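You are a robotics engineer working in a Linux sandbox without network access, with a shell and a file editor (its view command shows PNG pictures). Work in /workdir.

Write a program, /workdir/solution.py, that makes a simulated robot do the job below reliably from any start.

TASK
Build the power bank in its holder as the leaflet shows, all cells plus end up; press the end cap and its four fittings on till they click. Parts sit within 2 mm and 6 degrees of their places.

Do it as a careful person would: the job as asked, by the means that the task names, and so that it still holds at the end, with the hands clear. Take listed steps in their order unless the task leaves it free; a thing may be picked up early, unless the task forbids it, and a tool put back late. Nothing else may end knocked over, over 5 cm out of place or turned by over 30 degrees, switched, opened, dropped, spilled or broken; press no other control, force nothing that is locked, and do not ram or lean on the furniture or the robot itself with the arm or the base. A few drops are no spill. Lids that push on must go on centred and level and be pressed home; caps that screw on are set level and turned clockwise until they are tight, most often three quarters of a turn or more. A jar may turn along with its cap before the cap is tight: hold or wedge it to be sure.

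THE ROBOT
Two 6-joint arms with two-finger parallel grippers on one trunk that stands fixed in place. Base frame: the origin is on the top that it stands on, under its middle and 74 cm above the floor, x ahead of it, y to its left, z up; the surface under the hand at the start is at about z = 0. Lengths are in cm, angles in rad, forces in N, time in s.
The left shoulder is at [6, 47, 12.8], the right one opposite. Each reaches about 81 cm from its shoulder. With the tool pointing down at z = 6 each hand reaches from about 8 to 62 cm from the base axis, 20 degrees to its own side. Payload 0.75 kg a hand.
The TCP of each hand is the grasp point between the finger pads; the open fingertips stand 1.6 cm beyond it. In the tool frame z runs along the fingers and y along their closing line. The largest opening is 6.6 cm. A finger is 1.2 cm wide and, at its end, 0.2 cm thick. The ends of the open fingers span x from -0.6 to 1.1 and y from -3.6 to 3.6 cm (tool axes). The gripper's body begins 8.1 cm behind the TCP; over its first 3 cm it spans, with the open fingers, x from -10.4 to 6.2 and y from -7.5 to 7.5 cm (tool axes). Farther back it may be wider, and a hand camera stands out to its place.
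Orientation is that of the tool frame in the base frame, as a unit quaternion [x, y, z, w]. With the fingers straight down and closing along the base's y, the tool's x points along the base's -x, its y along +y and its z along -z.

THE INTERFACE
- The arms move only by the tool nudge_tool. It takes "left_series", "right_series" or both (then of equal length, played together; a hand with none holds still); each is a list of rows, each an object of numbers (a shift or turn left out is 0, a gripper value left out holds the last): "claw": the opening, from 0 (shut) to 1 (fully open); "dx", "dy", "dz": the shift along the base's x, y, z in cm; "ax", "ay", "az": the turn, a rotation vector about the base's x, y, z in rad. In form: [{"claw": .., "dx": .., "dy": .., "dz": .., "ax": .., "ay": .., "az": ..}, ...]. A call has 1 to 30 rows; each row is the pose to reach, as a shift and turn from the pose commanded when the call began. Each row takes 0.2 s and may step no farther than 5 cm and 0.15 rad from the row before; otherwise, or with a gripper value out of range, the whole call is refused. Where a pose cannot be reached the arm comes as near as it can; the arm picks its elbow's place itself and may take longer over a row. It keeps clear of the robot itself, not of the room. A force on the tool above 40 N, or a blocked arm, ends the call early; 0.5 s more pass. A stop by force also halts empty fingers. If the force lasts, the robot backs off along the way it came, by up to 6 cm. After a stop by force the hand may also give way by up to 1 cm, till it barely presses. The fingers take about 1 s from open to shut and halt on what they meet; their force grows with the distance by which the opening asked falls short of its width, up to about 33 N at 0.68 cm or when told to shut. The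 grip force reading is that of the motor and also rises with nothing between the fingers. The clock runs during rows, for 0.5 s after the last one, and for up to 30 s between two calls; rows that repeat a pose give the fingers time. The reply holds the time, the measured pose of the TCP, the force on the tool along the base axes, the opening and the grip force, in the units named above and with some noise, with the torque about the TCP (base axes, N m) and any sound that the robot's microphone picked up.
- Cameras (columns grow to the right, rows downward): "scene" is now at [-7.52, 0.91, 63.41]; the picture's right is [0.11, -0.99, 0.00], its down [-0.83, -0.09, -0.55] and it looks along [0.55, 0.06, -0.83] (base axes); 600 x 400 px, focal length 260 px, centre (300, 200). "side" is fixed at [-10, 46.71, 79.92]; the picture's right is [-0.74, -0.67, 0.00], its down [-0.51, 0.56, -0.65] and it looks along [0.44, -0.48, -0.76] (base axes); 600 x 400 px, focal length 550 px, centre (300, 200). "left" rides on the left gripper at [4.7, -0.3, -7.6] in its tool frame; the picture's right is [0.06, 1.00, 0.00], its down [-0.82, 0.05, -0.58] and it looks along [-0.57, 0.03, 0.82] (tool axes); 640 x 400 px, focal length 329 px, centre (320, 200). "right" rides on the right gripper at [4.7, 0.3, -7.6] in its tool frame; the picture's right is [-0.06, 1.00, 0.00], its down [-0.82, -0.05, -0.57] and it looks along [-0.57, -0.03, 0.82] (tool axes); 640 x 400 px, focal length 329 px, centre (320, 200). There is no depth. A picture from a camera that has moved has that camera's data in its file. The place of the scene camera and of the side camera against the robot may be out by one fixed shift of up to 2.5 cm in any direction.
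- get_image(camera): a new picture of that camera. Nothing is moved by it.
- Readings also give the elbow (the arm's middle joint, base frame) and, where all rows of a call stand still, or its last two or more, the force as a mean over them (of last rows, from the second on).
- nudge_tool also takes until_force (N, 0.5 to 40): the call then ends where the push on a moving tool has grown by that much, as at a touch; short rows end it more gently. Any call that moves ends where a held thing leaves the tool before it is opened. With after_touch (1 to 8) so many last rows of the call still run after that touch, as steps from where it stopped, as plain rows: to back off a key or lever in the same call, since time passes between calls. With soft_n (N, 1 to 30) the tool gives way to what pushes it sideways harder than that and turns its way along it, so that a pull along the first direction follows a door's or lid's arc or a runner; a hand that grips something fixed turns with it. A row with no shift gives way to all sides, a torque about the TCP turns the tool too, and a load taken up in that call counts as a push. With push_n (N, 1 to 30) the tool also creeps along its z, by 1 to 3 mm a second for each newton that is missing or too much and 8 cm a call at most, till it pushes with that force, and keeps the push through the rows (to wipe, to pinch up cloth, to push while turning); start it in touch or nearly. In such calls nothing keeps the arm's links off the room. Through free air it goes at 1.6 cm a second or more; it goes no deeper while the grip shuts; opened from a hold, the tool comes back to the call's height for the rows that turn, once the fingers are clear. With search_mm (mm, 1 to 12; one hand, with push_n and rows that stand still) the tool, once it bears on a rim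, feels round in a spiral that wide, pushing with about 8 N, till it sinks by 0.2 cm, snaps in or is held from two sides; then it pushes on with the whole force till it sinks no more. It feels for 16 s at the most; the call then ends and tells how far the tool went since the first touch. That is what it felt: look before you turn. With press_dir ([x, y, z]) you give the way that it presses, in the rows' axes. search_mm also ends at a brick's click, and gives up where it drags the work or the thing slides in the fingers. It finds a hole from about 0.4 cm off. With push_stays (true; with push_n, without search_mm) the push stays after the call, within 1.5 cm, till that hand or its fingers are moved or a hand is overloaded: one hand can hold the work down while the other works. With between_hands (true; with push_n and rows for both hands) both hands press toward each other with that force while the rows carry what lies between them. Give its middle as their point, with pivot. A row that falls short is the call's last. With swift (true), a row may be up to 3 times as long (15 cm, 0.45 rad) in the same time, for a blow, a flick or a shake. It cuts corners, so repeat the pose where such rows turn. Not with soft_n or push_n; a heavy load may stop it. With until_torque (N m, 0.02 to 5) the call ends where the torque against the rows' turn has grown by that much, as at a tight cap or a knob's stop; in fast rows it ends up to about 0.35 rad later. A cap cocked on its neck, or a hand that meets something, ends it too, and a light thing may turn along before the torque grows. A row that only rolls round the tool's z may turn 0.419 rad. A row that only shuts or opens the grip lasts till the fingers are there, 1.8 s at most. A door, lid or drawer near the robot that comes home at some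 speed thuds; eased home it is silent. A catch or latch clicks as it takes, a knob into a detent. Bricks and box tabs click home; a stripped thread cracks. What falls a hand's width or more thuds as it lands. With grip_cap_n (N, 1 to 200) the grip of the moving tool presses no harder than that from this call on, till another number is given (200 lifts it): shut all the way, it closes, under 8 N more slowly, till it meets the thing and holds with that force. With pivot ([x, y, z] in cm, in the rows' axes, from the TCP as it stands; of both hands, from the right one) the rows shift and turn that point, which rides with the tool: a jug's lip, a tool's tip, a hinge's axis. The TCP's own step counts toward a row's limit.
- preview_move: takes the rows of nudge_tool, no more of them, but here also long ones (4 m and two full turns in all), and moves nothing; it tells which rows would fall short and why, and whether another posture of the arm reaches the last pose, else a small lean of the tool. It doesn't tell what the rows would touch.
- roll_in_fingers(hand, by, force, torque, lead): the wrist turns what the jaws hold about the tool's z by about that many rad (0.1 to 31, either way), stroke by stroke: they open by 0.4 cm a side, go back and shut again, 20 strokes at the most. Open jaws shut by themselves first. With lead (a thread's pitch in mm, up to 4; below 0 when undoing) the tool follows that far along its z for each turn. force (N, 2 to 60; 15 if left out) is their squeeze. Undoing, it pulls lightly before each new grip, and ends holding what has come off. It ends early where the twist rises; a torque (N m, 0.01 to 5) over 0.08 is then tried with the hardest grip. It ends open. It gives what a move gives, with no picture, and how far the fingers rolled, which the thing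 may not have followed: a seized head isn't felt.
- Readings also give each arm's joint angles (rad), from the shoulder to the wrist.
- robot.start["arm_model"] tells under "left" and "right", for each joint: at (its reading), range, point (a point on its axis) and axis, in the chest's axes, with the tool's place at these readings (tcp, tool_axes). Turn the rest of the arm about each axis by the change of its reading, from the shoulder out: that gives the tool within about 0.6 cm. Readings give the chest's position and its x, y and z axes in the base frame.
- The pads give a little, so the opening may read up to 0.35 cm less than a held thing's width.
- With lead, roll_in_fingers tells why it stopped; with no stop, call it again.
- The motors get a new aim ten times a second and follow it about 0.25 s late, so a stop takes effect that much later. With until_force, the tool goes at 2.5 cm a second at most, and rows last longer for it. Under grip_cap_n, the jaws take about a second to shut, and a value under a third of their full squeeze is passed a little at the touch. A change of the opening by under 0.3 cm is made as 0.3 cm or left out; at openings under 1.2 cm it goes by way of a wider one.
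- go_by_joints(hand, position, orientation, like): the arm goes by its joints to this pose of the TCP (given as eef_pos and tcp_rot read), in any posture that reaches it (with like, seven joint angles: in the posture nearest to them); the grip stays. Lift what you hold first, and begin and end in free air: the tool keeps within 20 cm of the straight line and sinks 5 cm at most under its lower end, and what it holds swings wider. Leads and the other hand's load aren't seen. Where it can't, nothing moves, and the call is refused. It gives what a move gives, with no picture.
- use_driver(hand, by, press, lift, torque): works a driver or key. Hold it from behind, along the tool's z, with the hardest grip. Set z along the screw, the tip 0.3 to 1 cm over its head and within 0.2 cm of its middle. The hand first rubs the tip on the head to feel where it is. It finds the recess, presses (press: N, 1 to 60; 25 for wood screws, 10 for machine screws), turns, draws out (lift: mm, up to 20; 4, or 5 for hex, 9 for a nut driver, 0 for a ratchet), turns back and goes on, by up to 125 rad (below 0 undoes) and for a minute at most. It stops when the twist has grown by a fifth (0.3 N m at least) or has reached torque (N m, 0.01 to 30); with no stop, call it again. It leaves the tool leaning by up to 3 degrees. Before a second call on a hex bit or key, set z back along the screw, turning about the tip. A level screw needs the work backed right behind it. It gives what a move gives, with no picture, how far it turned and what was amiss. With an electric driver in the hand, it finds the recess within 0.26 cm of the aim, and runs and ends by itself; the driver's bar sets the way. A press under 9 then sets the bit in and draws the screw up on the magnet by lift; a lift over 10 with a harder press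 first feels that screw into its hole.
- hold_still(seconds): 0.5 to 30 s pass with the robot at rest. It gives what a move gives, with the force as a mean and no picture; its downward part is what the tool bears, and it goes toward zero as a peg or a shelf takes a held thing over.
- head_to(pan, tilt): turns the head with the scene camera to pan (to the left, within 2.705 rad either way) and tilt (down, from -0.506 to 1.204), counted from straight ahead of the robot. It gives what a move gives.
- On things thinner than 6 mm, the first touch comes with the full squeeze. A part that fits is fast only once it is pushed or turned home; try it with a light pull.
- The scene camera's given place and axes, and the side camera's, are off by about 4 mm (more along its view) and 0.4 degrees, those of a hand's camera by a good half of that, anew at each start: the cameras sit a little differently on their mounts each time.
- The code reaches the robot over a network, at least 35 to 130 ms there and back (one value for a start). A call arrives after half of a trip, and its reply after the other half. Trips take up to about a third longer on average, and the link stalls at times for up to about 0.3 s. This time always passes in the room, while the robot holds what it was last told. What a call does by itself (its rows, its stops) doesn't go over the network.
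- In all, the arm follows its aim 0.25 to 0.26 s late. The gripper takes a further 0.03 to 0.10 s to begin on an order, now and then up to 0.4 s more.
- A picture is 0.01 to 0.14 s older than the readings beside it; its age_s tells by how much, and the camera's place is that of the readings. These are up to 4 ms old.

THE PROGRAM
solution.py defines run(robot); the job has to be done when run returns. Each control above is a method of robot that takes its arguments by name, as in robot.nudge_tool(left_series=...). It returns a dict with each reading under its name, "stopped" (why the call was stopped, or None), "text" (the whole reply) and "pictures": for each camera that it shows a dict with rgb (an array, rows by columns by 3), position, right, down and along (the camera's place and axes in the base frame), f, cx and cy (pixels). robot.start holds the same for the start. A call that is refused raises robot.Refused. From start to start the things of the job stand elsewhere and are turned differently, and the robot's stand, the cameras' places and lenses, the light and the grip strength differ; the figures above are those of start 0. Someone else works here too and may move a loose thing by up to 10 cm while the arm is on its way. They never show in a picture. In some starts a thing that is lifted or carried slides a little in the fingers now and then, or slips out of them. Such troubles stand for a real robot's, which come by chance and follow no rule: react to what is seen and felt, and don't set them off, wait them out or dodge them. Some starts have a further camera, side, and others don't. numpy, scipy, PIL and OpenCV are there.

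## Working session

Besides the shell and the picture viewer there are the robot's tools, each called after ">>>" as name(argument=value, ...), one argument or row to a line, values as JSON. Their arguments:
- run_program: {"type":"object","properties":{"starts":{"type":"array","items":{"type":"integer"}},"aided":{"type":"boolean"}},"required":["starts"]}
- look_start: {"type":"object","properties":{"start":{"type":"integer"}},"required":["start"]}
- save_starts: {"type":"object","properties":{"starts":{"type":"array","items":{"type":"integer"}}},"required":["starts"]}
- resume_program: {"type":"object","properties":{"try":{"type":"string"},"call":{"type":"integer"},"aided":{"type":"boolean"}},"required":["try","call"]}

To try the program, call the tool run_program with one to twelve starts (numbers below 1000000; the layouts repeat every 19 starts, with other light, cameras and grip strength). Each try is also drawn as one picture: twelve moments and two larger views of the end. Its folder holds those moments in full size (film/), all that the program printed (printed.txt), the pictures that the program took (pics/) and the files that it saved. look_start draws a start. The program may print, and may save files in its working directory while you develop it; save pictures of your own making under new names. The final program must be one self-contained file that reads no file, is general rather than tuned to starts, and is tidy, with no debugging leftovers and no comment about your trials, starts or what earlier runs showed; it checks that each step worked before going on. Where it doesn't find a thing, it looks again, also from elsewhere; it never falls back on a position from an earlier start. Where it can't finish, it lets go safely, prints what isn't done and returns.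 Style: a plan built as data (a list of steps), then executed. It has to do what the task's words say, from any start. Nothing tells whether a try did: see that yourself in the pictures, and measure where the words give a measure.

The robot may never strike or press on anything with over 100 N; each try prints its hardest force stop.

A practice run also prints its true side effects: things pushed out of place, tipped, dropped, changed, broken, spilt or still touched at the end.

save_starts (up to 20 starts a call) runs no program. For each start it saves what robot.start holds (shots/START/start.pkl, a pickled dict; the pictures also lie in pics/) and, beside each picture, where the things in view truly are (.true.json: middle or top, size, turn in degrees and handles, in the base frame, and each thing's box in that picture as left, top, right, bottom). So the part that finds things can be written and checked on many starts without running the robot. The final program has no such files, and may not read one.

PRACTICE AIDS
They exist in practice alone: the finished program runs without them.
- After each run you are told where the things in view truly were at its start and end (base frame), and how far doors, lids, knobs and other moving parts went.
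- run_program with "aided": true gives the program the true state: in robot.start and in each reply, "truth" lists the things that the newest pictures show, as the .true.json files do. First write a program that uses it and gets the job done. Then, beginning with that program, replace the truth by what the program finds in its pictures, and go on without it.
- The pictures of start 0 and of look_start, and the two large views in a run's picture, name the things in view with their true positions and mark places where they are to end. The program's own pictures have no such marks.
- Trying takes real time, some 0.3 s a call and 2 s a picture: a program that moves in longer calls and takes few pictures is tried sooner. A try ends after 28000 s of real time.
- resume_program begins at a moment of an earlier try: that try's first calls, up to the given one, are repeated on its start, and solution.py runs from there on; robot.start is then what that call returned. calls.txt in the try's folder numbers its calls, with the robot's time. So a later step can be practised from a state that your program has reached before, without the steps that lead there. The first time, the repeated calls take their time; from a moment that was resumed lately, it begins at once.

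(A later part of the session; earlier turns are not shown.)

```bash
cd /workdir && cat src/70_find.py
```

```text
# ---------------------------------------------------------------- finding things

# hue from, hue to, least saturation, least brightness
HUES = dict(wood=(18, 46, 0.22, 0.17), teal=(172, 203, 0.4, 0.1), green=(110, 172, 0.4, 0.12), blue=(203, 240, 0.5, 0.06),
            purple=(245, 300, 0.3, 0.12), red=(-20, 12, 0.5, 0.2), orange=(12, 36, 0.64, 0.2), yellow=(44, 70, 0.42, 0.25))
UNSEEN = Thing(Kind('what may stand there', (200, 200, 7.8), []), np.eye(4))


def colour_masks(rgb):
    """Which pixels have which colour, once the picture is balanced on the wood and the mat."""
    def sort(image):
        hue, saturation, value = cv2.split(cv2.cvtColor(image.astype(np.float32), cv2.COLOR_RGB2HSV))
        masks = {name: ((hue - lo) % 360 < hi - lo) & (saturation > s) & (value > v) for name, (lo, hi, s, v) in HUES.items()}
        plain = ~np.any(list(masks.values()), axis=0)
        return dict(masks, plain=plain, dark=plain & (value < 0.32))

    rgb = cv2.GaussianBlur(rgb, (0, 0), 0.6)
    masks = sort(rgb)
    gains = np.vstack([rgb[masks['wood']] / (0.70, 0.59, 0.44), rgb[masks['teal']] / (0.18, 0.60, 0.66), (1, 1, 1)])
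    return sort(rgb / np.median(gains, axis=0))


def hull(view, points):
    return cv2.convexHull(np.clip(view.project(points), -2000, 2000).astype(np.float32))[:, 0]


def along_sight(view, point, height):
    return view.on_level(view.project(point), height)


def covered(view, things):
    """The pixels that the fingers or these things take up."""
    mask = np.zeros(view.rgb.shape[:2], np.uint8)
    for thing in things:
        points = apply(thing.T, thing.outline() if thing.kind is LEAFLET else thing.kind.corners) if thing.slabs else []
        points = [p for p in points if (p - view.pos) @ view.T[:3, 2] > 1]
        if points:
            cv2.fillConvexPoly(mask, np.round(hull(view, points)).astype(np.int32), 1)
    mask = cv2.dilate(mask, np.ones((7, 7) if view.hand else (3, 3), np.uint8))
    return (mask | view.hand.near if view.hand else mask) > 0


def in_work_area(points):
    x, y = points[..., 0], points[..., 1]
    return (x > -4) & (x < 61) & (y > -38) & (y < 52) & (np.hypot(x - 6, np.abs(y) - 47) > 17)


def best_match(view, evidence, kind, rest, point, patch, yaws):
    """The pose in which the kind's outline, resting like this near the point, covers the evidence best in that patch."""
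    corners = apply(rest, kind.corners)
    scale = view.f / np.linalg.norm(point - view.pos)
    radius = np.linalg.norm(kind.size) / 2 * scale
    zoom = min(1.0, max(50 / radius, 8 / (np.sort(kind.size)[1] * scale)))
    pad = int(3 * radius * zoom) + 12
    image = cv2.resize(evidence, None, fx=zoom, fy=zoom, interpolation=cv2.INTER_AREA)
    image = cv2.copyMakeBorder(image, *[2 * pad] * 4, cv2.BORDER_CONSTANT, value=0.3)
    middle = point + EZ * corners[:, 2].max() / 2
    anchor, best = view.project(middle), (-1.0, None, 0.0)
    for yaw in yaws:
        T = flat(*point, yaw)
        outline = (hull(view, apply(T, corners)) - anchor) * zoom
        lead = np.clip(np.ceil(4 - outline.min(0)).astype(int), 0, pad)
        inside = np.zeros(np.clip(outline.max(0) + lead + 5, 1, 2 * pad).astype(int)[::-1], np.uint8)
        cv2.fillConvexPoly(inside, np.round((outline + lead) * 16).astype(np.int32), 1, shift=4)
        ring = cv2.dilate(inside, np.ones((7, 7), np.uint8)) - inside
        template = (inside / max(inside.sum(), 1) - 0.6 * ring / max(ring.sum(), 1)).astype(np.float32)
        (x0, y0), (x1, y1) = np.round(np.clip(patch, 0, view.size - 1) * zoom).astype(int) + 2 * pad - lead
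        window = image[y0:y1 + inside.shape[0], x0:x1 + inside.shape[1]]
        _, score, _, at = cv2.minMaxLoc(cv2.matchTemplate(window, template, cv2.TM_CCORR))
        if score > best[0]:
            pixel = (np.add(at, (x0, y0)) + lead - 2 * pad + 0.5) / zoom - 0.5
            best = score, pose(view.on_level(pixel, middle[2]) - middle) @ T @ rest, yaw
    return best


def guesses(view, kind, things, near=None):
    """For each patch of the kind's colour and each way that it can rest: its likeliest pose there, with a score."""
    if view.masks is None:
        view.masks = colour_masks(view.rgb)
    hidden = covered(view, [t for t in things if t.kind is not MAT and not (t.kind is RACK and kind is CELL)])
    places = view.on_level(np.indices(view.size).T, 1.0)
    scale = view.f / np.linalg.norm((view.on_level(view.centre, 0) if near is None else near) - view.pos)
    area = np.sort(kind.size)[1] * max(kind.size) * scale ** 2
    mask = view.masks[kind.colour].astype(np.uint8)
    contours, tree = cv2.findContours(mask, cv2.RETR_CCOMP, cv2.CHAIN_APPROX_SIMPLE)
    for k, contour in enumerate(contours):
        if tree[0, k, 3] >= 0 and cv2.contourArea(contour) < 0.5 * area:
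            cv2.fillPoly(mask, [contour], 1)
    mask = cv2.morphologyEx(mask, cv2.MORPH_OPEN, np.ones((5, 5) if view.hand else (3, 3), np.uint8))
    evidence = np.where(hidden, 0.3, mask).astype(np.float32)
    wanted = in_work_area(places) & (near is None or np.linalg.norm(places - near, axis=2) < 5 + max(kind.size) / 2)
    count, _, boxes, centres = cv2.connectedComponentsWithStats(mask * (wanted & ~hidden))
    margin = np.array([[-1], [1]]) * area ** 0.5 * 0.4
    for k, rest in product(np.flatnonzero(boxes[1:, 4] > min(0.12 * area, 400)) + 1, kind.rests):
        patch, point = np.array([boxes[k, :2], boxes[k, :2] + boxes[k, 2:4]]), view.on_level(centres[k], 1) - 0.7 * EZ
        alike = not kind.turns and abs(rest[2, 2]) > 0.99
        score, T, yaw = best_match(view, evidence, kind, rest, point, patch + margin, np.arange(-180, -179 if alike else 0, 6) * DEG)
        if score > 0.3:
            middle = apply(T, (0, 0, kind.size[2] / 2))
            yaws = yaw + np.arange(-6, -5 if alike else 6.1, 1.5) * DEG
            yield best_match(view, evidence, kind, rest, np.r_[middle[:2], 0.3], view.project(middle) + margin, yaws)[:2]


def plus_mark(view, cell, end, scene):
    """How much darker and redder than its surround the middle of an end of the cell (1: top, 0: foot) is.
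    None if the view does not show that end well."""
    centre, outward = apply(cell.T, (0, 0, end * CELL.size[2])), cell.T[:3, 2] * (2 * end - 1)
    points = centre + np.vstack([disc(r, n=16) for r in (0.04, 0.09, 0.14, 0.19, 0.33, 0.4)]) @ cell.T[:3, :2].T
    uv = view.project(points)
    reach = view.look(uv, scene)[0]
    if unit(view.pos - centre) @ outward < 0.4 or not view.inside(uv).all() or reach.min() < (centre - view.pos) @ view.T[:3, 2] - 1:
        return None
    red, green, _ = view.sample(uv[None])[0].T + 0.03
    inner, outer = np.split(red / green ** 2, [64])
    return np.percentile(inner, 95) / np.median(outer)


class Finder(Bench):
    """Keeps track of where the things are.  `wanted` tells how many there are of each kind."""

    def __init__(self, robot, wanted):
        super().__init__(robot)
        self.wanted = dict(sorted({RACK: 1, **wanted}.items(), key=lambda item: -sum(item[0].size)))
        self.head = np.eye(4)

    def levels(self, thing):
        """The heights on which the thing may rest where it is: table, mat, stands, or in or on the rack."""
        def inset(under):
            return (np.array(under.kind.size) / 2 - np.abs(apply(inv(under.T), thing.middle)))[:2].min()

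        if thing.kind is not RACK and any(inset(rack) > 0 for rack in self.all(RACK)):
            return [0.62, 1.8]
        on_mat = inset(self.one(MAT))
        possible = {0.0: on_mat < 0.6, 0.3: on_mat > -0.6, 1.0: thing.kind in (STRIP, BOARD, GAUGE, CAP)}
        return [level for level in possible if possible[level]]

    def settle(self, views, thing, cm):
        """Fits the thing freely, then as resting level on the ground if it seems to.  Returns how well that agrees."""
        agreement = self.locate(views, [thing], (cm, cm, 0.3), 6)
        loose, kind = thing.T, thing.kind
        up = EZ - loose[:3, 2] * loose[2, 2]
        if kind.turns or abs(loose[2, 2]) > 0.7:
            axis = np.abs(loose[2, :3]).argmax()
            up = loose[:3, axis] * np.sign(loose[2, axis])
        if unit(up)[2] > np.cos((3 + 6 / max(kind.size)) * DEG):
            rest = kind.resting(pose(rot=turn(np.cross(unit(up), EZ)) @ loose[:3, :3]))
            height = apply(rest, (0, 0, kind.size[2] / 2))[2]
            ground = min(self.levels(thing), key=lambda level: abs(level + height - thing.middle[2]))
            thing.T = shift(*along_sight(views[-1], thing.middle, ground + height)[:2], ground) @ rest
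            level = self.locate(views, [thing], (0.2, 0.2, 0.06), (0.5, 0.5, 3))
            if level > agreement - 0.12:
                return level + 0.03
        thing.T = loose
        lowest = apply(loose, kind.corners)[:, 2].min()
        return agreement - 0.05 - 0.6 * max(min(abs(lowest - level) for level in [0.0, *self.levels(thing)]) - 0.12, 0)

    def identify(self, views, kind, near=None):
        """Adds a thing of this kind that the views show; tells whether there was one."""
        found = [(*guess, view) for view in views for guess in guesses(view, kind, self.things, near)]
        best, best_mark = None, 1.1
        for score, T, view in sorted(found, key=lambda guess: -guess[0])[:3 + 2 * len(kind.rests)]:
            middle = Thing(kind, T).middle
            levels = [0.3] if near is None else self.levels(Thing(kind, T))
            for level, flip in product(levels, (0, np.pi)[:1 + (kind in (BOARD, CAP))]):
                thing = Thing(kind, pose(along_sight(view, middle, middle[2] + level - 0.3) - middle) @ T @ spin(EZ, flip))
                if near is None:
                    mark = score + self.locate(views, [thing], (1, 1, 0), (0, 0, 2))
                else:
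                    mark = 0.5 * score + self.settle(views, thing, 0.4) + 0.08 * (thing.T[2, 2] > 0.9)
                if mark > best_mark and all(t.distance(thing.middle[None])[0] > 0 for t in self.all(kind)):
                    best, best_mark = thing, mark
        self.things += [best] if best else []
        return best is not None

    def overview(self):
        """A picture from the head with both arms out of the way."""
        for arm in self.arms:
            self.park(arm)
        view = View(self.robot.get_image(camera='scene')['pictures']['scene'])
        view.T = self.head @ view.T
        return view

    def find_fixtures(self):
        """Finds mat, leaflet, holder and rack from the head, and calibrates both arms on the holder."""
        for pan, tilt in ((0, 1.0), (0.25, 0.9), (-0.25, 0.9), (0, 1.15)):
            self.robot.head_to(pan=pan, tilt=tilt)
            view, self.things = self.overview(), list(POLE)
            if all([self.identify([view], kind) for kind in (MAT, LEAFLET, HOLDER)]):
                break
        else:
            raise Trouble('the mat, the leaflet or the holder is not to be seen')
        self.identify([view], RACK)
        fixtures, holder = self.others(*POLE), self.one(HOLDER)
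        frees = [Free([thing], pose(thing.pos), spread((2, 2, 0), (0, 0, 2))) for thing in fixtures]
        refine([(view, thing) for thing in fixtures], frees + [Free([view], pose(view.pos), spread((0, 0, 1.5), 0.1))], self.things)
        base, seen = Thing(BASE, raised(holder.T, 0.8)), holder.T
        base.built = True
        self.things.append(base)
        with self.high_up():
            for arm in self.arms:
                self.calibrate(arm, arm is self.arms[0])
        for body in (view, *[thing for thing in fixtures if thing is not holder]):
            body.T = holder.T @ inv(seen) @ body.T
        self.head = view.T @ inv(view.read)

    @contextmanager
    def high_up(self):
        """Keeps the arms above anything that may stand on the table."""
        for arm in self.arms:
            if arm.T[2, 3] < 11:
                arm.follow(arm.line(raised(arm.T, 11 - arm.T[2, 3]), 1.5))
        self.things.append(UNSEEN)
        try:
            yield
        finally:
            self.things.remove(UNSEEN)

    def missing(self):
        return [kind for kind, count in self.wanted.items() if len(self.all(kind)) < count]

    def clue(self, view, visited):
        """Where the picture most plainly shows something that no known thing accounts for; None if nowhere."""
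        picture = np.round(view.rgb * 255).astype(np.uint8)
        ground = cv2.medianBlur(picture, 25).astype(np.float32)
        odd = cv2.GaussianBlur(np.linalg.norm(picture - ground, axis=2) / (np.linalg.norm(ground, axis=2) + 20), (0, 0), 1.0)
        masks, places = colour_masks(view.rgb), view.on_level(np.indices(view.size).T, 1.0)
        coloured = np.any([masks[kind.colour] for kind in self.missing()], axis=0)
        score = (np.minimum(odd, 0.5) + 0.3 * coloured) * (odd > 0.2) * in_work_area(places)
        score[covered(view, [thing for thing in self.things if thing.kind not in (MAT, RACK)])] = 0
        for point in visited:
            score[np.linalg.norm(places - point, axis=2) < 4] = 0
        if not score.any():
            return None
        score -= (score > 0) * 0.002 * np.linalg.norm(places - visited[-1], axis=2) if visited else 0
        return places[np.unravel_index(score.argmax(), score.shape)]

    def search(self, first=None):
        """Looks till all parts are known: at the given point, then where the head sees something, then everywhere."""
        visited, overview = [], None
        raster = [p for p in lattice(np.arange(2, 58, 9.0), np.arange(-34, 48, 9.0), [1], 0)[:, :3] if in_work_area(p)]
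        with self.high_up():
            while [kind for kind in self.missing() if kind is not RACK]:
                point = None if visited else first
                if point is None and len(visited) < 30:
                    overview = overview or self.overview()
                    point = self.clue(overview, visited)
                if point is None:
                    raster = [p for p in raster if min(np.linalg.norm(p - q) for q in visited + [np.full(3, 99)]) > 4]
                    if not raster:
                        raise Trouble('the %s is nowhere to be seen' % self.missing()[-1].name)
                    point = raster[0]
                visited.append(point)
                self.examine(point)

    def examine(self, point):
        """Looks at a place steeply and at a slant, and brings up to date what is known to lie there."""
        for swings, arm in product(((0, 30, -30), (60, -60, 90, -90)), self.nearest(point)):
            T = tool_pose(point, arm.bearing(point))
            looks = [list(islice(self.viewpoints(arm, T, point, at, swings), 5)) for at in ((-12, -1.5, 11), (-2, 1.5, 12))]
            views = [view for look in looks for view in self.first_view(arm, look)] if all(looks) else []
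            if len(views) == 2:
                return self.take_stock(views, point)

    def take_stock(self, views, point):
        for thing in self.others(*POLE, UNSEEN):
            if thing.built or thing.kind in (HOLDER, LEAFLET) or thing.distance(point[None])[0] > 5:
                continue
            T, edges = thing.T, [Edges(view, thing, self.things) for view in views]
            if min(map(len, edges)) > (60 if thing.kind in (MAT, RACK) else 15):
                if self.locate(views, [thing], (0.3, 0.3, 0), (0, 0, 0.1 if thing.kind is MAT else 2)) < 0.4:
                    thing.T = T
                    self.things = self.others(thing) if thing.kind is not MAT else self.things
        kinds = self.missing()
        while any([self.identify(views, kind, point) for kind in kinds]):
            kinds = self.missing()

    def read_poles(self, cell, views):
        """Turns the cell's pose end for end if the views show that its plus end is the other one.
        Tells whether they show an end at all."""
        for end in (1, 0):
            marks = [mark for mark in (plus_mark(view, cell, end, self.things) for view in views) if mark is not None]
            if marks:
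                if (max(marks) > 1.7) != end:
                    cell.T = cell.T @ shift(z=CELL.size[2]) @ spin(EX, np.pi)
                return True
        return False

    def look_at_end(self, cell):
        """Finds out which end of a lying cell is plus."""
        for arm, askew, end in product(self.nearest(cell.middle), (0, 25, -25, 45, -45), (0, 1)):
            point, inward = apply(cell.T, (0, 0, end * CELL.size[2])), cell.T[:3, 2] * (1 - 2 * end)
            T = tool_pose(point, np.arctan2(inward[1], inward[0]))
            views = self.first_view(arm, self.viewpoints(arm, T, point, (-7, 0, 5), [askew]))
            if views and self.locate(views, [cell], (0.5, 0.5, 0.06), (0.5, 0.5, 6), slide=20) < 0.5:
                raise Trouble('the cell is not where it was', cell)
            if self.read_poles(cell, views):
                return
        raise Trouble('neither end of a lying cell can be seen')
```

```bash
cd /workdir && cat src/80_skills.py
```

```text
# ---------------------------------------------------------------- picking and placing

PAD = np.array([0.42, 0.0, 1.1])
TIPS = Fingers.RIM[1:3]
LOOKS = (-3.5, 2.5, 9.0), (-2.5, -2.0, 6.5)
MISSES = 0.06 * np.array([(0, 0), (0, 0), (0, 0), (1, 0), (-1, 0), (0, 1), (0, -1),
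                          (2, 0), (-2, 0), (1, 1.5), (-1, -1.5), (1, -1.5), (-1, 1.5)])


def grasp(tip, heading, lean):
    """The tool's pose in the frame of an upright part that it grips with the fingertips at that height."""
    rot = tool_pose((0, 0, 0), heading, lean)
    tips, pad = apply(rot, TIPS), apply(rot, PAD)
    return pose((-pad[0], -pad[1], tip - tips[:, 2].min())) @ rot


def upright(T):
    """The tool's pose T with its fingers pointing nearly straight down."""
    heading = np.arctan2(-T[0, 1], T[1, 1])
    lean = np.arcsin(T[:2, 2] @ (np.cos(heading), np.sin(heading)))
    return tool_pose(T[:3, 3], heading, np.clip(lean, -6 * DEG, 26 * DEG))


@dataclass
class Move:
    """How a thing is carried: `hold` is the tool's pose in the thing's frame, `turn` the thing's pose in that of
    its goal, `span` its width between the fingers and `gap` how much wider they open."""
    arm: Arm
    thing: Thing
    hold: np.ndarray
    turn: np.ndarray
    span: float
    gap: float = 1.4

    def tool_for(self, goal):
        return goal @ self.turn @ inv(self.arm.grip)


class Builder(Finder):
    """Carries out the steps.  The more `tries` of a step have failed, the more its choices are left to chance;
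    an arm that has `balked` in it is chosen less."""

    def __init__(self, robot, wanted):
        super().__init__(robot, wanted)
        self.move, self.tries, self.balked, self.chance = None, 0, [], np.random.default_rng(0)

    def support(self, step):
        return [thing for kind in step.on for thing in self.all(kind) if thing.built]

    def goal(self, step):
        return self.support(step)[0].T @ shift(*step.at)

    def rate(self, move):
        """How good a way to pick the thing up this is; sets the gap of the fingers."""
        arm, T = move.arm, move.thing.T @ move.hold
        q = arm.chain.posture(T)
        if q is None or arm.chain.posture(raised(T, 3.5)) is None:
            return -np.inf
        scores = {}
        for gap in (1.4, 0.7):
            space = room(arm, q, move.span + gap, self.others(move.thing, *self.all(MAT)))
            scores[gap] = min(space, 0.8) * 3 + gap if space > -0.12 else -np.inf
        move.gap = max(scores, key=scores.get)
        comfort = 3 * min(q[2], 0.9) - 0.5 * abs(q[5] + 0.3) - 2 * max(q[4] - 1.9, 0)
        chance = self.chance.normal() * 0.3 * max(self.tries - 1, 0)
        return scores[move.gap] + comfort - move.span - 1.5 * self.balked.count(arm) + chance

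    def placing_moves(self, thing, goal):
        """The ways to bring an upright thing to the goal, each with a bonus for how well it suits the goal."""
        kind = thing.kind
        tip = max(kind.tip, 0.06) if thing.pos[2] < 0.65 else kind.tip
        for arm, (rank, lean) in product(self.arms, enumerate(kind.leans)):
            away = 0.0 if goal[:3, 0] @ (goal[:3, 3] - arm.chain.shoulder) > 0 else np.pi
            at_goal = goal @ grasp(tip, away, lean * DEG)
            q = arm.chain.posture(raised(at_goal, 4.5))
            if q is not None and arm.chain.posture(at_goal) is not None:
                for angle in np.arange(kind.turns or 12) * 2 * np.pi / (kind.turns or 12):
                    move = Move(arm, thing, grasp(tip, away + angle, lean * DEG), spin(EZ, -angle), kind.size[1])
                    yield move, 4 * min(q[2], 0.9) - 0.4 * rank

    def shifting_moves(self, thing, righting):
        """The ways to put a thing elsewhere, each with a bonus for a steep hand.  `righting` turns it upright, or on
        its side if it is upside down; otherwise it is put down as it lies."""
        kind, up = thing.kind, thing.T[2, :3]
        if kind.turns or abs(up[2]) > 0.95:
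            axes = [spin(EZ, angle)[:3, 0] for angle in np.arange(0, 360, 90 if kind.turns else 45) * DEG]
        else:
            axes = [unit(np.cross(EZ, up)) * sign for sign in (1, -1)]
        askew = [thing.T[:2, :3].T @ way for way in disc(1, n=12)] * (max(kind.size) < 2.1 and not righting)
        height = min(kind.tip + 0.4, kind.size[2] - 0.2)
        if kind is CELL and up[2] < -0.7:
            height = kind.size[2] - height
        elif kind is CELL and up[2] < 0.7 and not righting:
            height = kind.size[2] / 2
        for k, axis in enumerate(map(unit, axes + askew)):
            span = np.ptp(kind.corners @ axis)
            if abs(axis @ up) > 0.25 or span > 5:
                continue
            if not righting:
                rests = [pose(rot=thing.T[:3, :3])]
            else:
                rests = [np.eye(4)] if up[2] > -0.35 else [spin(axis, sign * np.pi / 2) for sign in (1, -1)]
            across, point = thing.T[:3, :3] @ axis, apply(thing.T, (0, 0, height))
            for rest, lean in product(map(kind.resting, rests), range(-60, 61, 15)):
                hold = inv(thing.T) @ facing(tool_pose((0, 0, 0), np.arctan2(-across[0], across[1]), lean * DEG), point, PAD)
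                steepness = [-(T @ hold)[2, 2] for T in (thing.T, rest)]
                if min(steepness) > 0.45:
                    tips = [apply(T @ hold, TIPS)[:, 2].min() - apply(T, kind.corners)[:, 2].min() for T in (thing.T, rest)]
                    hold = hold @ shift(z=min(0, *[(tip - 0.08) / steep for tip, steep in zip(tips, steepness)]))
                    for arm in self.arms:
                        yield Move(arm, thing, hold, rest, span), 6 * min(steepness) - 3 * (k >= len(axes))

    def ranked(self, moves):
        """Those of the moves that can be made, the best first."""
        rated = [(self.rate(move) + bonus, move) for move, bonus in moves]
        return [move for score, move in sorted(rated, key=lambda pair: -pair[0]) if score > -np.inf]

    def leads_on(self, thing, T, goal):
        """Whether the thing could be taken on toward the goal from pose T, and from a little to either side."""
        before, able, stands = thing.T, True, tilt_of(T) < 0.3
        for side in (-1.5, 1.5):
            thing.T = shift(y=side) @ T
            moves = self.placing_moves(thing, goal) if stands else self.shifting_moves(thing, True)
            able = able and any(self.rate(move) > -np.inf and (stands or list(islice(self.spots(move, goal), 1)))
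                                for move, _ in moves)
        thing.T = before
        return able

    def spots(self, move, goal):
        """Free places on the bare table where the hand can set the thing down, the handiest for the goal first."""
        arm, thing, hold = move.arm, move.thing, move.turn @ move.hold
        points = lattice(np.arange(2, 50, 3.0), np.arange(-39, 46, 3.0), [0], 0)[:, :3]
        points = points[in_work_area(points)]
        radius = np.hypot(*apply(move.turn, thing.kind.corners)[:, :2].T).max()
        for other in self.others(thing):
            points = points[other.distance(points) > radius + {MAT: 1.5, HOLDER: 10}.get(other.kind, 5)]
        reach = {a: np.hypot(*(points - a.chain.shoulder)[:, :2].T) for a in self.arms}
        onward = [reach[way.arm] for way, _ in self.placing_moves(thing, goal)] or [reach[arm]]
        cost = np.linalg.norm(points - thing.pos, axis=1) + 2 * np.abs(reach[arm] - 36)
        cost += 6 * np.maximum(np.min(onward, axis=0) - 52, 0)
        for point, angle in product(points[np.argsort(cost)][:25], (0, -45, 45, -90, 90, -135, 135, 180)):
            spot = flat(*point, arm.bearing(point) - np.arctan2(-hold[0, 1], hold[1, 1]) + angle * DEG)
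            q = arm.chain.posture(spot @ hold)
            if (q is not None and arm.chain.usable(q, 0.2) and arm.chain.posture(raised(spot @ hold, 5)) is not None
                    and room(arm, q, arm.full, self.others(thing), table=False) > 1.5
                    and room(arm, q, move.span, []) > -0.12):
                yield spot

    def rearrange(self, thing, goal):
        """Sets the thing down on a free spot from where it can be taken on.  Tells whether there was a way to."""
        if thing.kind is CELL and abs(thing.T[2, 2]) < 0.7:
            self.look_at_end(thing)
        for righting, choosy in ((True, True), (True, False), (False, True))[::1 + (tilt_of(thing.T) < 0.3)]:
            for move in self.ranked(self.shifting_moves(thing, righting))[:10]:
                for spot in self.spots(move, goal):
                    if not choosy or self.leads_on(thing, spot @ move.turn, goal):
                        self.pick(move)
                        self.set_down(move, spot)
                        return True
        return False

    def set_down(self, move, goal):
        arm = move.arm
        self.travel(arm, raised(move.tool_for(goal), 2.5))
        heights = (1.7, 1.1, 0.6) if self.check_grip(arm, arm.view()) else (2.2,)
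        T, foot = move.tool_for(goal), apply(arm.grip @ inv(move.turn), (0, 0, 0))
        self.lower(arm, T, foot, heights, 1.0, 0.3, 0)
        arm.send([(0, 0, self.sink(arm, T, foot, 0, patience=1)[1], 0, 0, 0)])
        move.thing.T = flat(*apply(arm.T, foot)[:2], 0, yaw_of(goal)) @ move.turn
        self.release(move, 1.6)

    @staticmethod
    def lower(arm, T, point, heights, across, along, radius):
        """Comes down in steps to the last height over T, and starts anew until all that lies within `radius` of
        the point is off by less than `across` sideways and `along` in height."""
        for attempt in range(5):
            if attempt:
                arm.follow(arm.line(raised(T, heights[0] + 0.9), 0.6))
                arm.follow(arm.line(raised(T, heights[0] + 0.4), 0.6))
            error = arm.error(T, point)
            if -error[2] < heights[0] - 1:
                raise NoWay('the %s hand does not rise' % arm.side)
            for k, height in enumerate(heights):
                askew = max(abs(error[5]) * radius / 0.02, np.linalg.norm(error[3:]) / (0.55 * DEG)) > 1
                error = arm.steer(raised(T, height), point, k == 0 or askew and k < len(heights) - 1, 1 if k < 2 else 0.7)
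            if max((np.hypot(*error[:2]) + radius * abs(error[5])) / across, abs(error[2]) / along) < 1 + 0.2 * attempt:
                return

    @staticmethod
    def sink(arm, T, point, depth, patience=2):
        """Goes down toward T till the point gets no lower.  Returns how high over T it rests, and how far the
        aim has gone on beyond that."""
        error, stalls, owed = arm.error(T, point), 0, 0.0
        height = -error[2]
        while stalls < patience and height > -0.35:
            guided = not stalls and 0.9 < height < depth - 0.6
            stride = 0.5 if guided else 0.2
            askew = guided and height > 2 and np.linalg.norm(error[3:]) > 0.8 * DEG
            error = arm.steer(raised(T, height - stride), point, askew, 0.5)
            height -= stride + error[2]
            stalls, owed = (stalls + 1, owed - error[2]) if -error[2] > 0.7 * stride else (0, max(-error[2], 0))
        return height, owed

    def pick(self, move):
        self.move, arm, thing, views = move, move.arm, move.thing, []
        gone = Trouble('the %s is not where it was' % thing.kind.name, thing)
        for seen_at in LOOKS:
            T = thing.T @ move.hold
            views.append(self.look_at(arm, upright(T), apply(T, PAD), seen_at))
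            if self.locate(views, [thing], (0.5, 0.5, 0.1), (1, 1, 6), slide=25 * (len(views) == 1)) < 0.5:
                raise gone
        if self.settle(views, thing, 0.2) < (0.75 if len(thing.kind.lies) > 2 and not self.tries else 0.5):
            raise gone
        T = thing.T @ move.hold
        self.travel(arm, raised(T, 3.4), move.span + move.gap, rest=0)
        arm.follow(arm.line(raised(T, 2.3), 0.6), rest=1)
        views.append(arm.view())
        self.locate(views, [thing], (0.3, 0.3, 0.06), (0.5, 0.5, 3))
        if Edges(views[-1], thing, self.things).agreement() < 0.4:
            raise gone
        axis = thing.T[:3, 2]
        if thing.kind is CELL and self.read_poles(thing, views) and thing.T[:3, 2] @ axis < 0:
            raise Trouble('the cell is the other way round')
        self.lower(arm, thing.T @ move.hold, PAD, (1.7, 1.0, 0.45, 0), 0.16, 0.05 + 0.04 * thing.kind.size[2], 1.0)
        arm.relax()
        arm.jaws(0)
        if abs(arm.width - move.span + 0.15) > 0.4:
            self.release(move, move.gap)
            raise Trouble('the fingers missed the %s' % thing.kind.name, thing)
        grip = inv(arm.T) @ thing.T
        grip[1, 3] -= apply(grip, apply(move.hold, PAD) * (1, 0, 1))[1]
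        arm.held, arm.grip, arm.settled = thing, grip, grip
        arm.follow(arm.line(raised(arm.T, 4.0), 0.8), rest=2)
        self.watch_grip(arm)

    def watch_grip(self, arm):
        """A picture, in which the held thing has been measured."""
        view = arm.view()
        if not self.check_grip(arm, view):
            raise Trouble('the %s has slipped in the fingers' % arm.held.kind.name, arm.held)
        return view

    def check_grip(self, arm, view):
        """Measures how the thing sits in the fingers.  One picture tells little about its range, so it is taken to
        sit as before or to have slid mostly downward.  Tells whether the thing was found there."""
        thing, about, camera = arm.held, arm.T @ pose(PAD), view.T
        before, ray = arm.T @ arm.settled, unit(apply(about, (0, 0, 0)) - view.pos)
        unsure = spread(0, 0) + block_diag(np.outer(ray, ray) * (0.4 / thing.kind.size[0]) ** 2, np.zeros((3, 3)))

        def fit(T, cm, deg):
            thing.T, slide = T, Free([thing], T @ inv(before) @ about, spread(cm, (0.4, deg, 0.4)))
            slide.x = log6(inv(about) @ slide.about)
            agreement = refine([(view, thing)], [slide, Free([view], pose(view.pos), unsure)], self.things, (6, 4, 3, 2))[0].agreement()
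            view.T = camera
            return agreement, thing.T, slide.x[:3]

        agreement, T, slid = fit(before, (0.05, 0.02, 0.07), 2.5)
        if np.linalg.norm(slid) > 0.08:
            agreement, T, _ = fit(T, (0.08, 0.02, 0.3) if slid[2] > 0 else (0.12, 0.02, 0.07), 3)
        if agreement < 0.75:
            thing.T = before
            slides = motions(about, np.arange(-1.05, 1.1, 0.15), 0, np.arange(-0.3, 1.7, 0.15), 0, np.arange(-20, 21, 2) * DEG, 0)
            fits = [fit(guess, (0.12, 0.02, 0.4), 5) for guess in best_few(Edges(view, thing, self.things), slides @ before, 2.5, 5)]
            fits = [(agreement + 0.08, T, slid), *[found for found in fits if found[2][2] > -0.35]]
            agreement, T, _ = max(fits, key=lambda found: found[0])
        if agreement < 0.5 or arm.width < 0.3:
            thing.T = before
            return False
        thing.T, arm.grip = T, inv(arm.T) @ T
        if np.linalg.norm(apply(T, thing.outline()) - apply(before, thing.outline()), axis=1).max() > 0.2:
            arm.settled = arm.grip
        return True

    @staticmethod
    def correct_range(arm, lower):
        """Takes the held thing to be that much lower than it was thought, on the same line of sight."""
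        ray = arm.held.middle - apply(arm.T, arm.mount[:3, 3])
        arm.held.T = pose(ray * lower / -ray[2]) @ arm.held.T
        arm.grip = arm.settled = inv(arm.T) @ arm.held.T

    def aim(self, move, step):
        """Measures the held thing against its place from both sides and from right above.  Returns the tool's goal."""
        arm, support, views = move.arm, self.support(step), []
        top = max(t.pos[2] + t.kind.size[2] for t in self.things if t.built)
        clear = max(top - self.goal(step)[2, 3] + 1.2, step.depth + 2.0)
        aside = 3.2 + 0.025 * step.kind.size[0] * step.kind.size[2]

        def measure():
            self.track(views, self.watch_grip(arm), support, (0.1, 0.1, 0.04), (0.05, 0.05, 0.4))

        for back, side in ((4.0, aside), (2.0, -aside)):
            T = move.tool_for(self.goal(step))
            options = [raised(pose(unit(T[:3, 0] * (1, 1, 0)) * (back + more) + T[:3, 1] * side * part) @ T, clear)
                       for more, part in ((0, 1), (2, 1), (2, 0.6))]
            T = next((T for T in options if self.fits(arm, T, arm.width, load=apply(arm.grip, arm.held.outline())) > 0.8), None)
            if T is not None:
                self.travel(arm, T)
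                measure()
        T = move.tool_for(self.goal(step) @ shift(x=step.beside))
        self.travel(arm, raised(T, clear), rest=0)
        arm.follow(arm.line(raised(T, step.depth + 2.0), 0.7), rest=1)
        measure()
        if not views:
            raise Trouble('the place for the %s cannot be seen' % step.kind.name)
        return move.tool_for(self.goal(step))

    def insert(self, move, step):
        """Brings the held thing down to its seat, again and again if it lands on the rim."""
        arm, kind = move.arm, step.kind
        for miss in MISSES:
            T = pose(self.goal(step)[:3, :2] @ miss) @ self.aim(move, step)
            foot, arm.clicked = arm.grip[:3, 3], False
            self.lower(arm, raised(T, step.depth), foot, (1.4, 1.0, 0.7, 0.45, 0.2), 0.06, 0.25, kind.size[0] / 2 * (kind.turns > 0))
            height, owed = self.sink(arm, T, foot, step.depth)
            if step.click and height < 0.78 * step.depth:
                arm.press()
            arm.send([(0, 0, owed, 0, 0, 0)])
            propped = step.depth - apply(inv(arm.grip), TIPS)[:, 2].min() if step.click else 0
            if arm.clicked or height < max(min(0.6 * step.depth, 2.5 * step.play), min(propped + 0.08, step.depth - 0.1)):
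                return
            if kind.size[0] < 3 and abs(height - step.depth) < 0.5:
                self.correct_range(arm, 0.7 * (height - step.depth + 0.03))
            arm.follow(arm.line(raised(T, step.depth + 2.2), 0.6))
        raise Trouble('the %s does not go in' % kind.name)

    def push_home(self, move, step):
        """Presses with the fingertips on top of a part that sits in its place."""
        arm, size = move.arm, step.kind.size
        heading = np.arctan2(-move.hold[0, 1], move.hold[1, 1])
        T = move.thing.T @ grasp(size[2] - 0.1, heading, 0)
        if arm.chain.posture(raised(T, 2.5)) is None:
            T = move.thing.T @ grasp(size[2] - 0.1, heading, np.arccos(-move.hold[2, 2]))
        self.travel(arm, raised(T, 2.5), max(size[1] - 1.2, 0))
        self.lower(arm, T, PAD, (1.6, 1.1, 0.6), 0.12, 0.25, 0)
        owed = self.sink(arm, T, PAD, 0)[1]
        arm.press()
        arm.send([(0, 0, owed, 0, 0, 0)])
        arm.follow(arm.line(raised(T, 3.0), 0.8))

    @staticmethod
    def release(move, gap):
        arm = move.arm
        arm.held = None
        arm.jaws(move.span + gap)
        arm.follow(arm.line(raised(arm.T, 3.0), 0.8))

    def inspect(self, move, step):
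        """Looks whether the thing sits at its place."""
        arm, thing, T, views = move.arm, move.thing, self.goal(step) @ move.turn @ move.hold, []
        thing.T, support = self.goal(step) @ move.turn, self.support(step)
        for seen_at in LOOKS:
            view = self.look_at(arm, T, apply(T, PAD), seen_at)
            self.track(views, view, [thing, *support], 0.1, (0.05, 0.05, 0.4))
            agreement = self.locate(views or [view], [thing], 0.2, 3)
        self.locate(views or [view], support, 0.05, (0.05, 0.05, 0.3))
        goal = self.goal(step) @ move.turn
        off = np.linalg.norm(thing.middle - apply(goal, (0, 0, thing.kind.size[2] / 2)))
        right = agreement > 0.55 and off < step.play and np.linalg.norm(gap6(goal, thing.T)[3:]) < 3.5 * DEG
        if not (right or step.click and arm.clicked):
            raise Trouble('the %s does not sit right' % thing.kind.name, None if agreement > 0.55 else thing)
        thing.T = goal

    def fetch(self, step):
        """Picks up a part for the step, after standing one up or bringing it nearer if need be."""
        loose, goal = [thing for thing in self.all(step.kind) if not thing.built], self.goal(step)
        for _ in range(5):
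            for move in self.ranked(way for t in loose if tilt_of(t.T) < 0.3 for way in self.placing_moves(t, goal)):
                self.pick(move)
                return move
            if not any(self.rearrange(thing, goal) for thing in sorted(loose, key=lambda thing: -thing.T[2, 2])):
                break
        raise Trouble('there is no way to grip the %s' % step.kind.name)

    def empty_hands(self):
        """Puts down whatever is still in the fingers."""
        for arm in self.arms:
            if arm.held and arm.width > 0.3:
                arm.follow(arm.line(raised(arm.T, 3.0), 0.8))
                spot = next(self.spots(self.move, self.one(BASE).T), None)
                if spot is None:
                    raise Trouble('there is no room to put the %s down' % arm.held.kind.name)
                self.set_down(self.move, spot)
            arm.held = None

    def do(self, step):
        """Carries out one step of the plan, and tries again when it goes wrong.  Tells whether a click that was
        due has been heard."""
        place, self.balked = None, []
        for self.tries in range(8):
            try:
                self.search(place)
                move = self.fetch(step)
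                self.insert(move, step)
                self.release(move, 0.8)
                self.inspect(move, step)
                for _ in range(3):
                    if step.click and not move.arm.clicked:
                        self.push_home(move, step)
                        self.inspect(move, step)
                move.thing.T, move.thing.built = self.goal(step), True
                return move.arm.clicked or not step.click
            except Trouble as trouble:
                print('%s; trying again' % trouble)
                self.balked += [self.move.arm] if isinstance(trouble, NoWay) and self.move else []
                lost = trouble.lost or next((arm.held for arm in self.arms if arm.held and arm.width <= 0.3), None)
                self.empty_hands()
                place = np.r_[lost.middle[:2], 1.0] if lost else None
                self.things = self.others(lost)
        raise Trouble('too many tries have failed')
```

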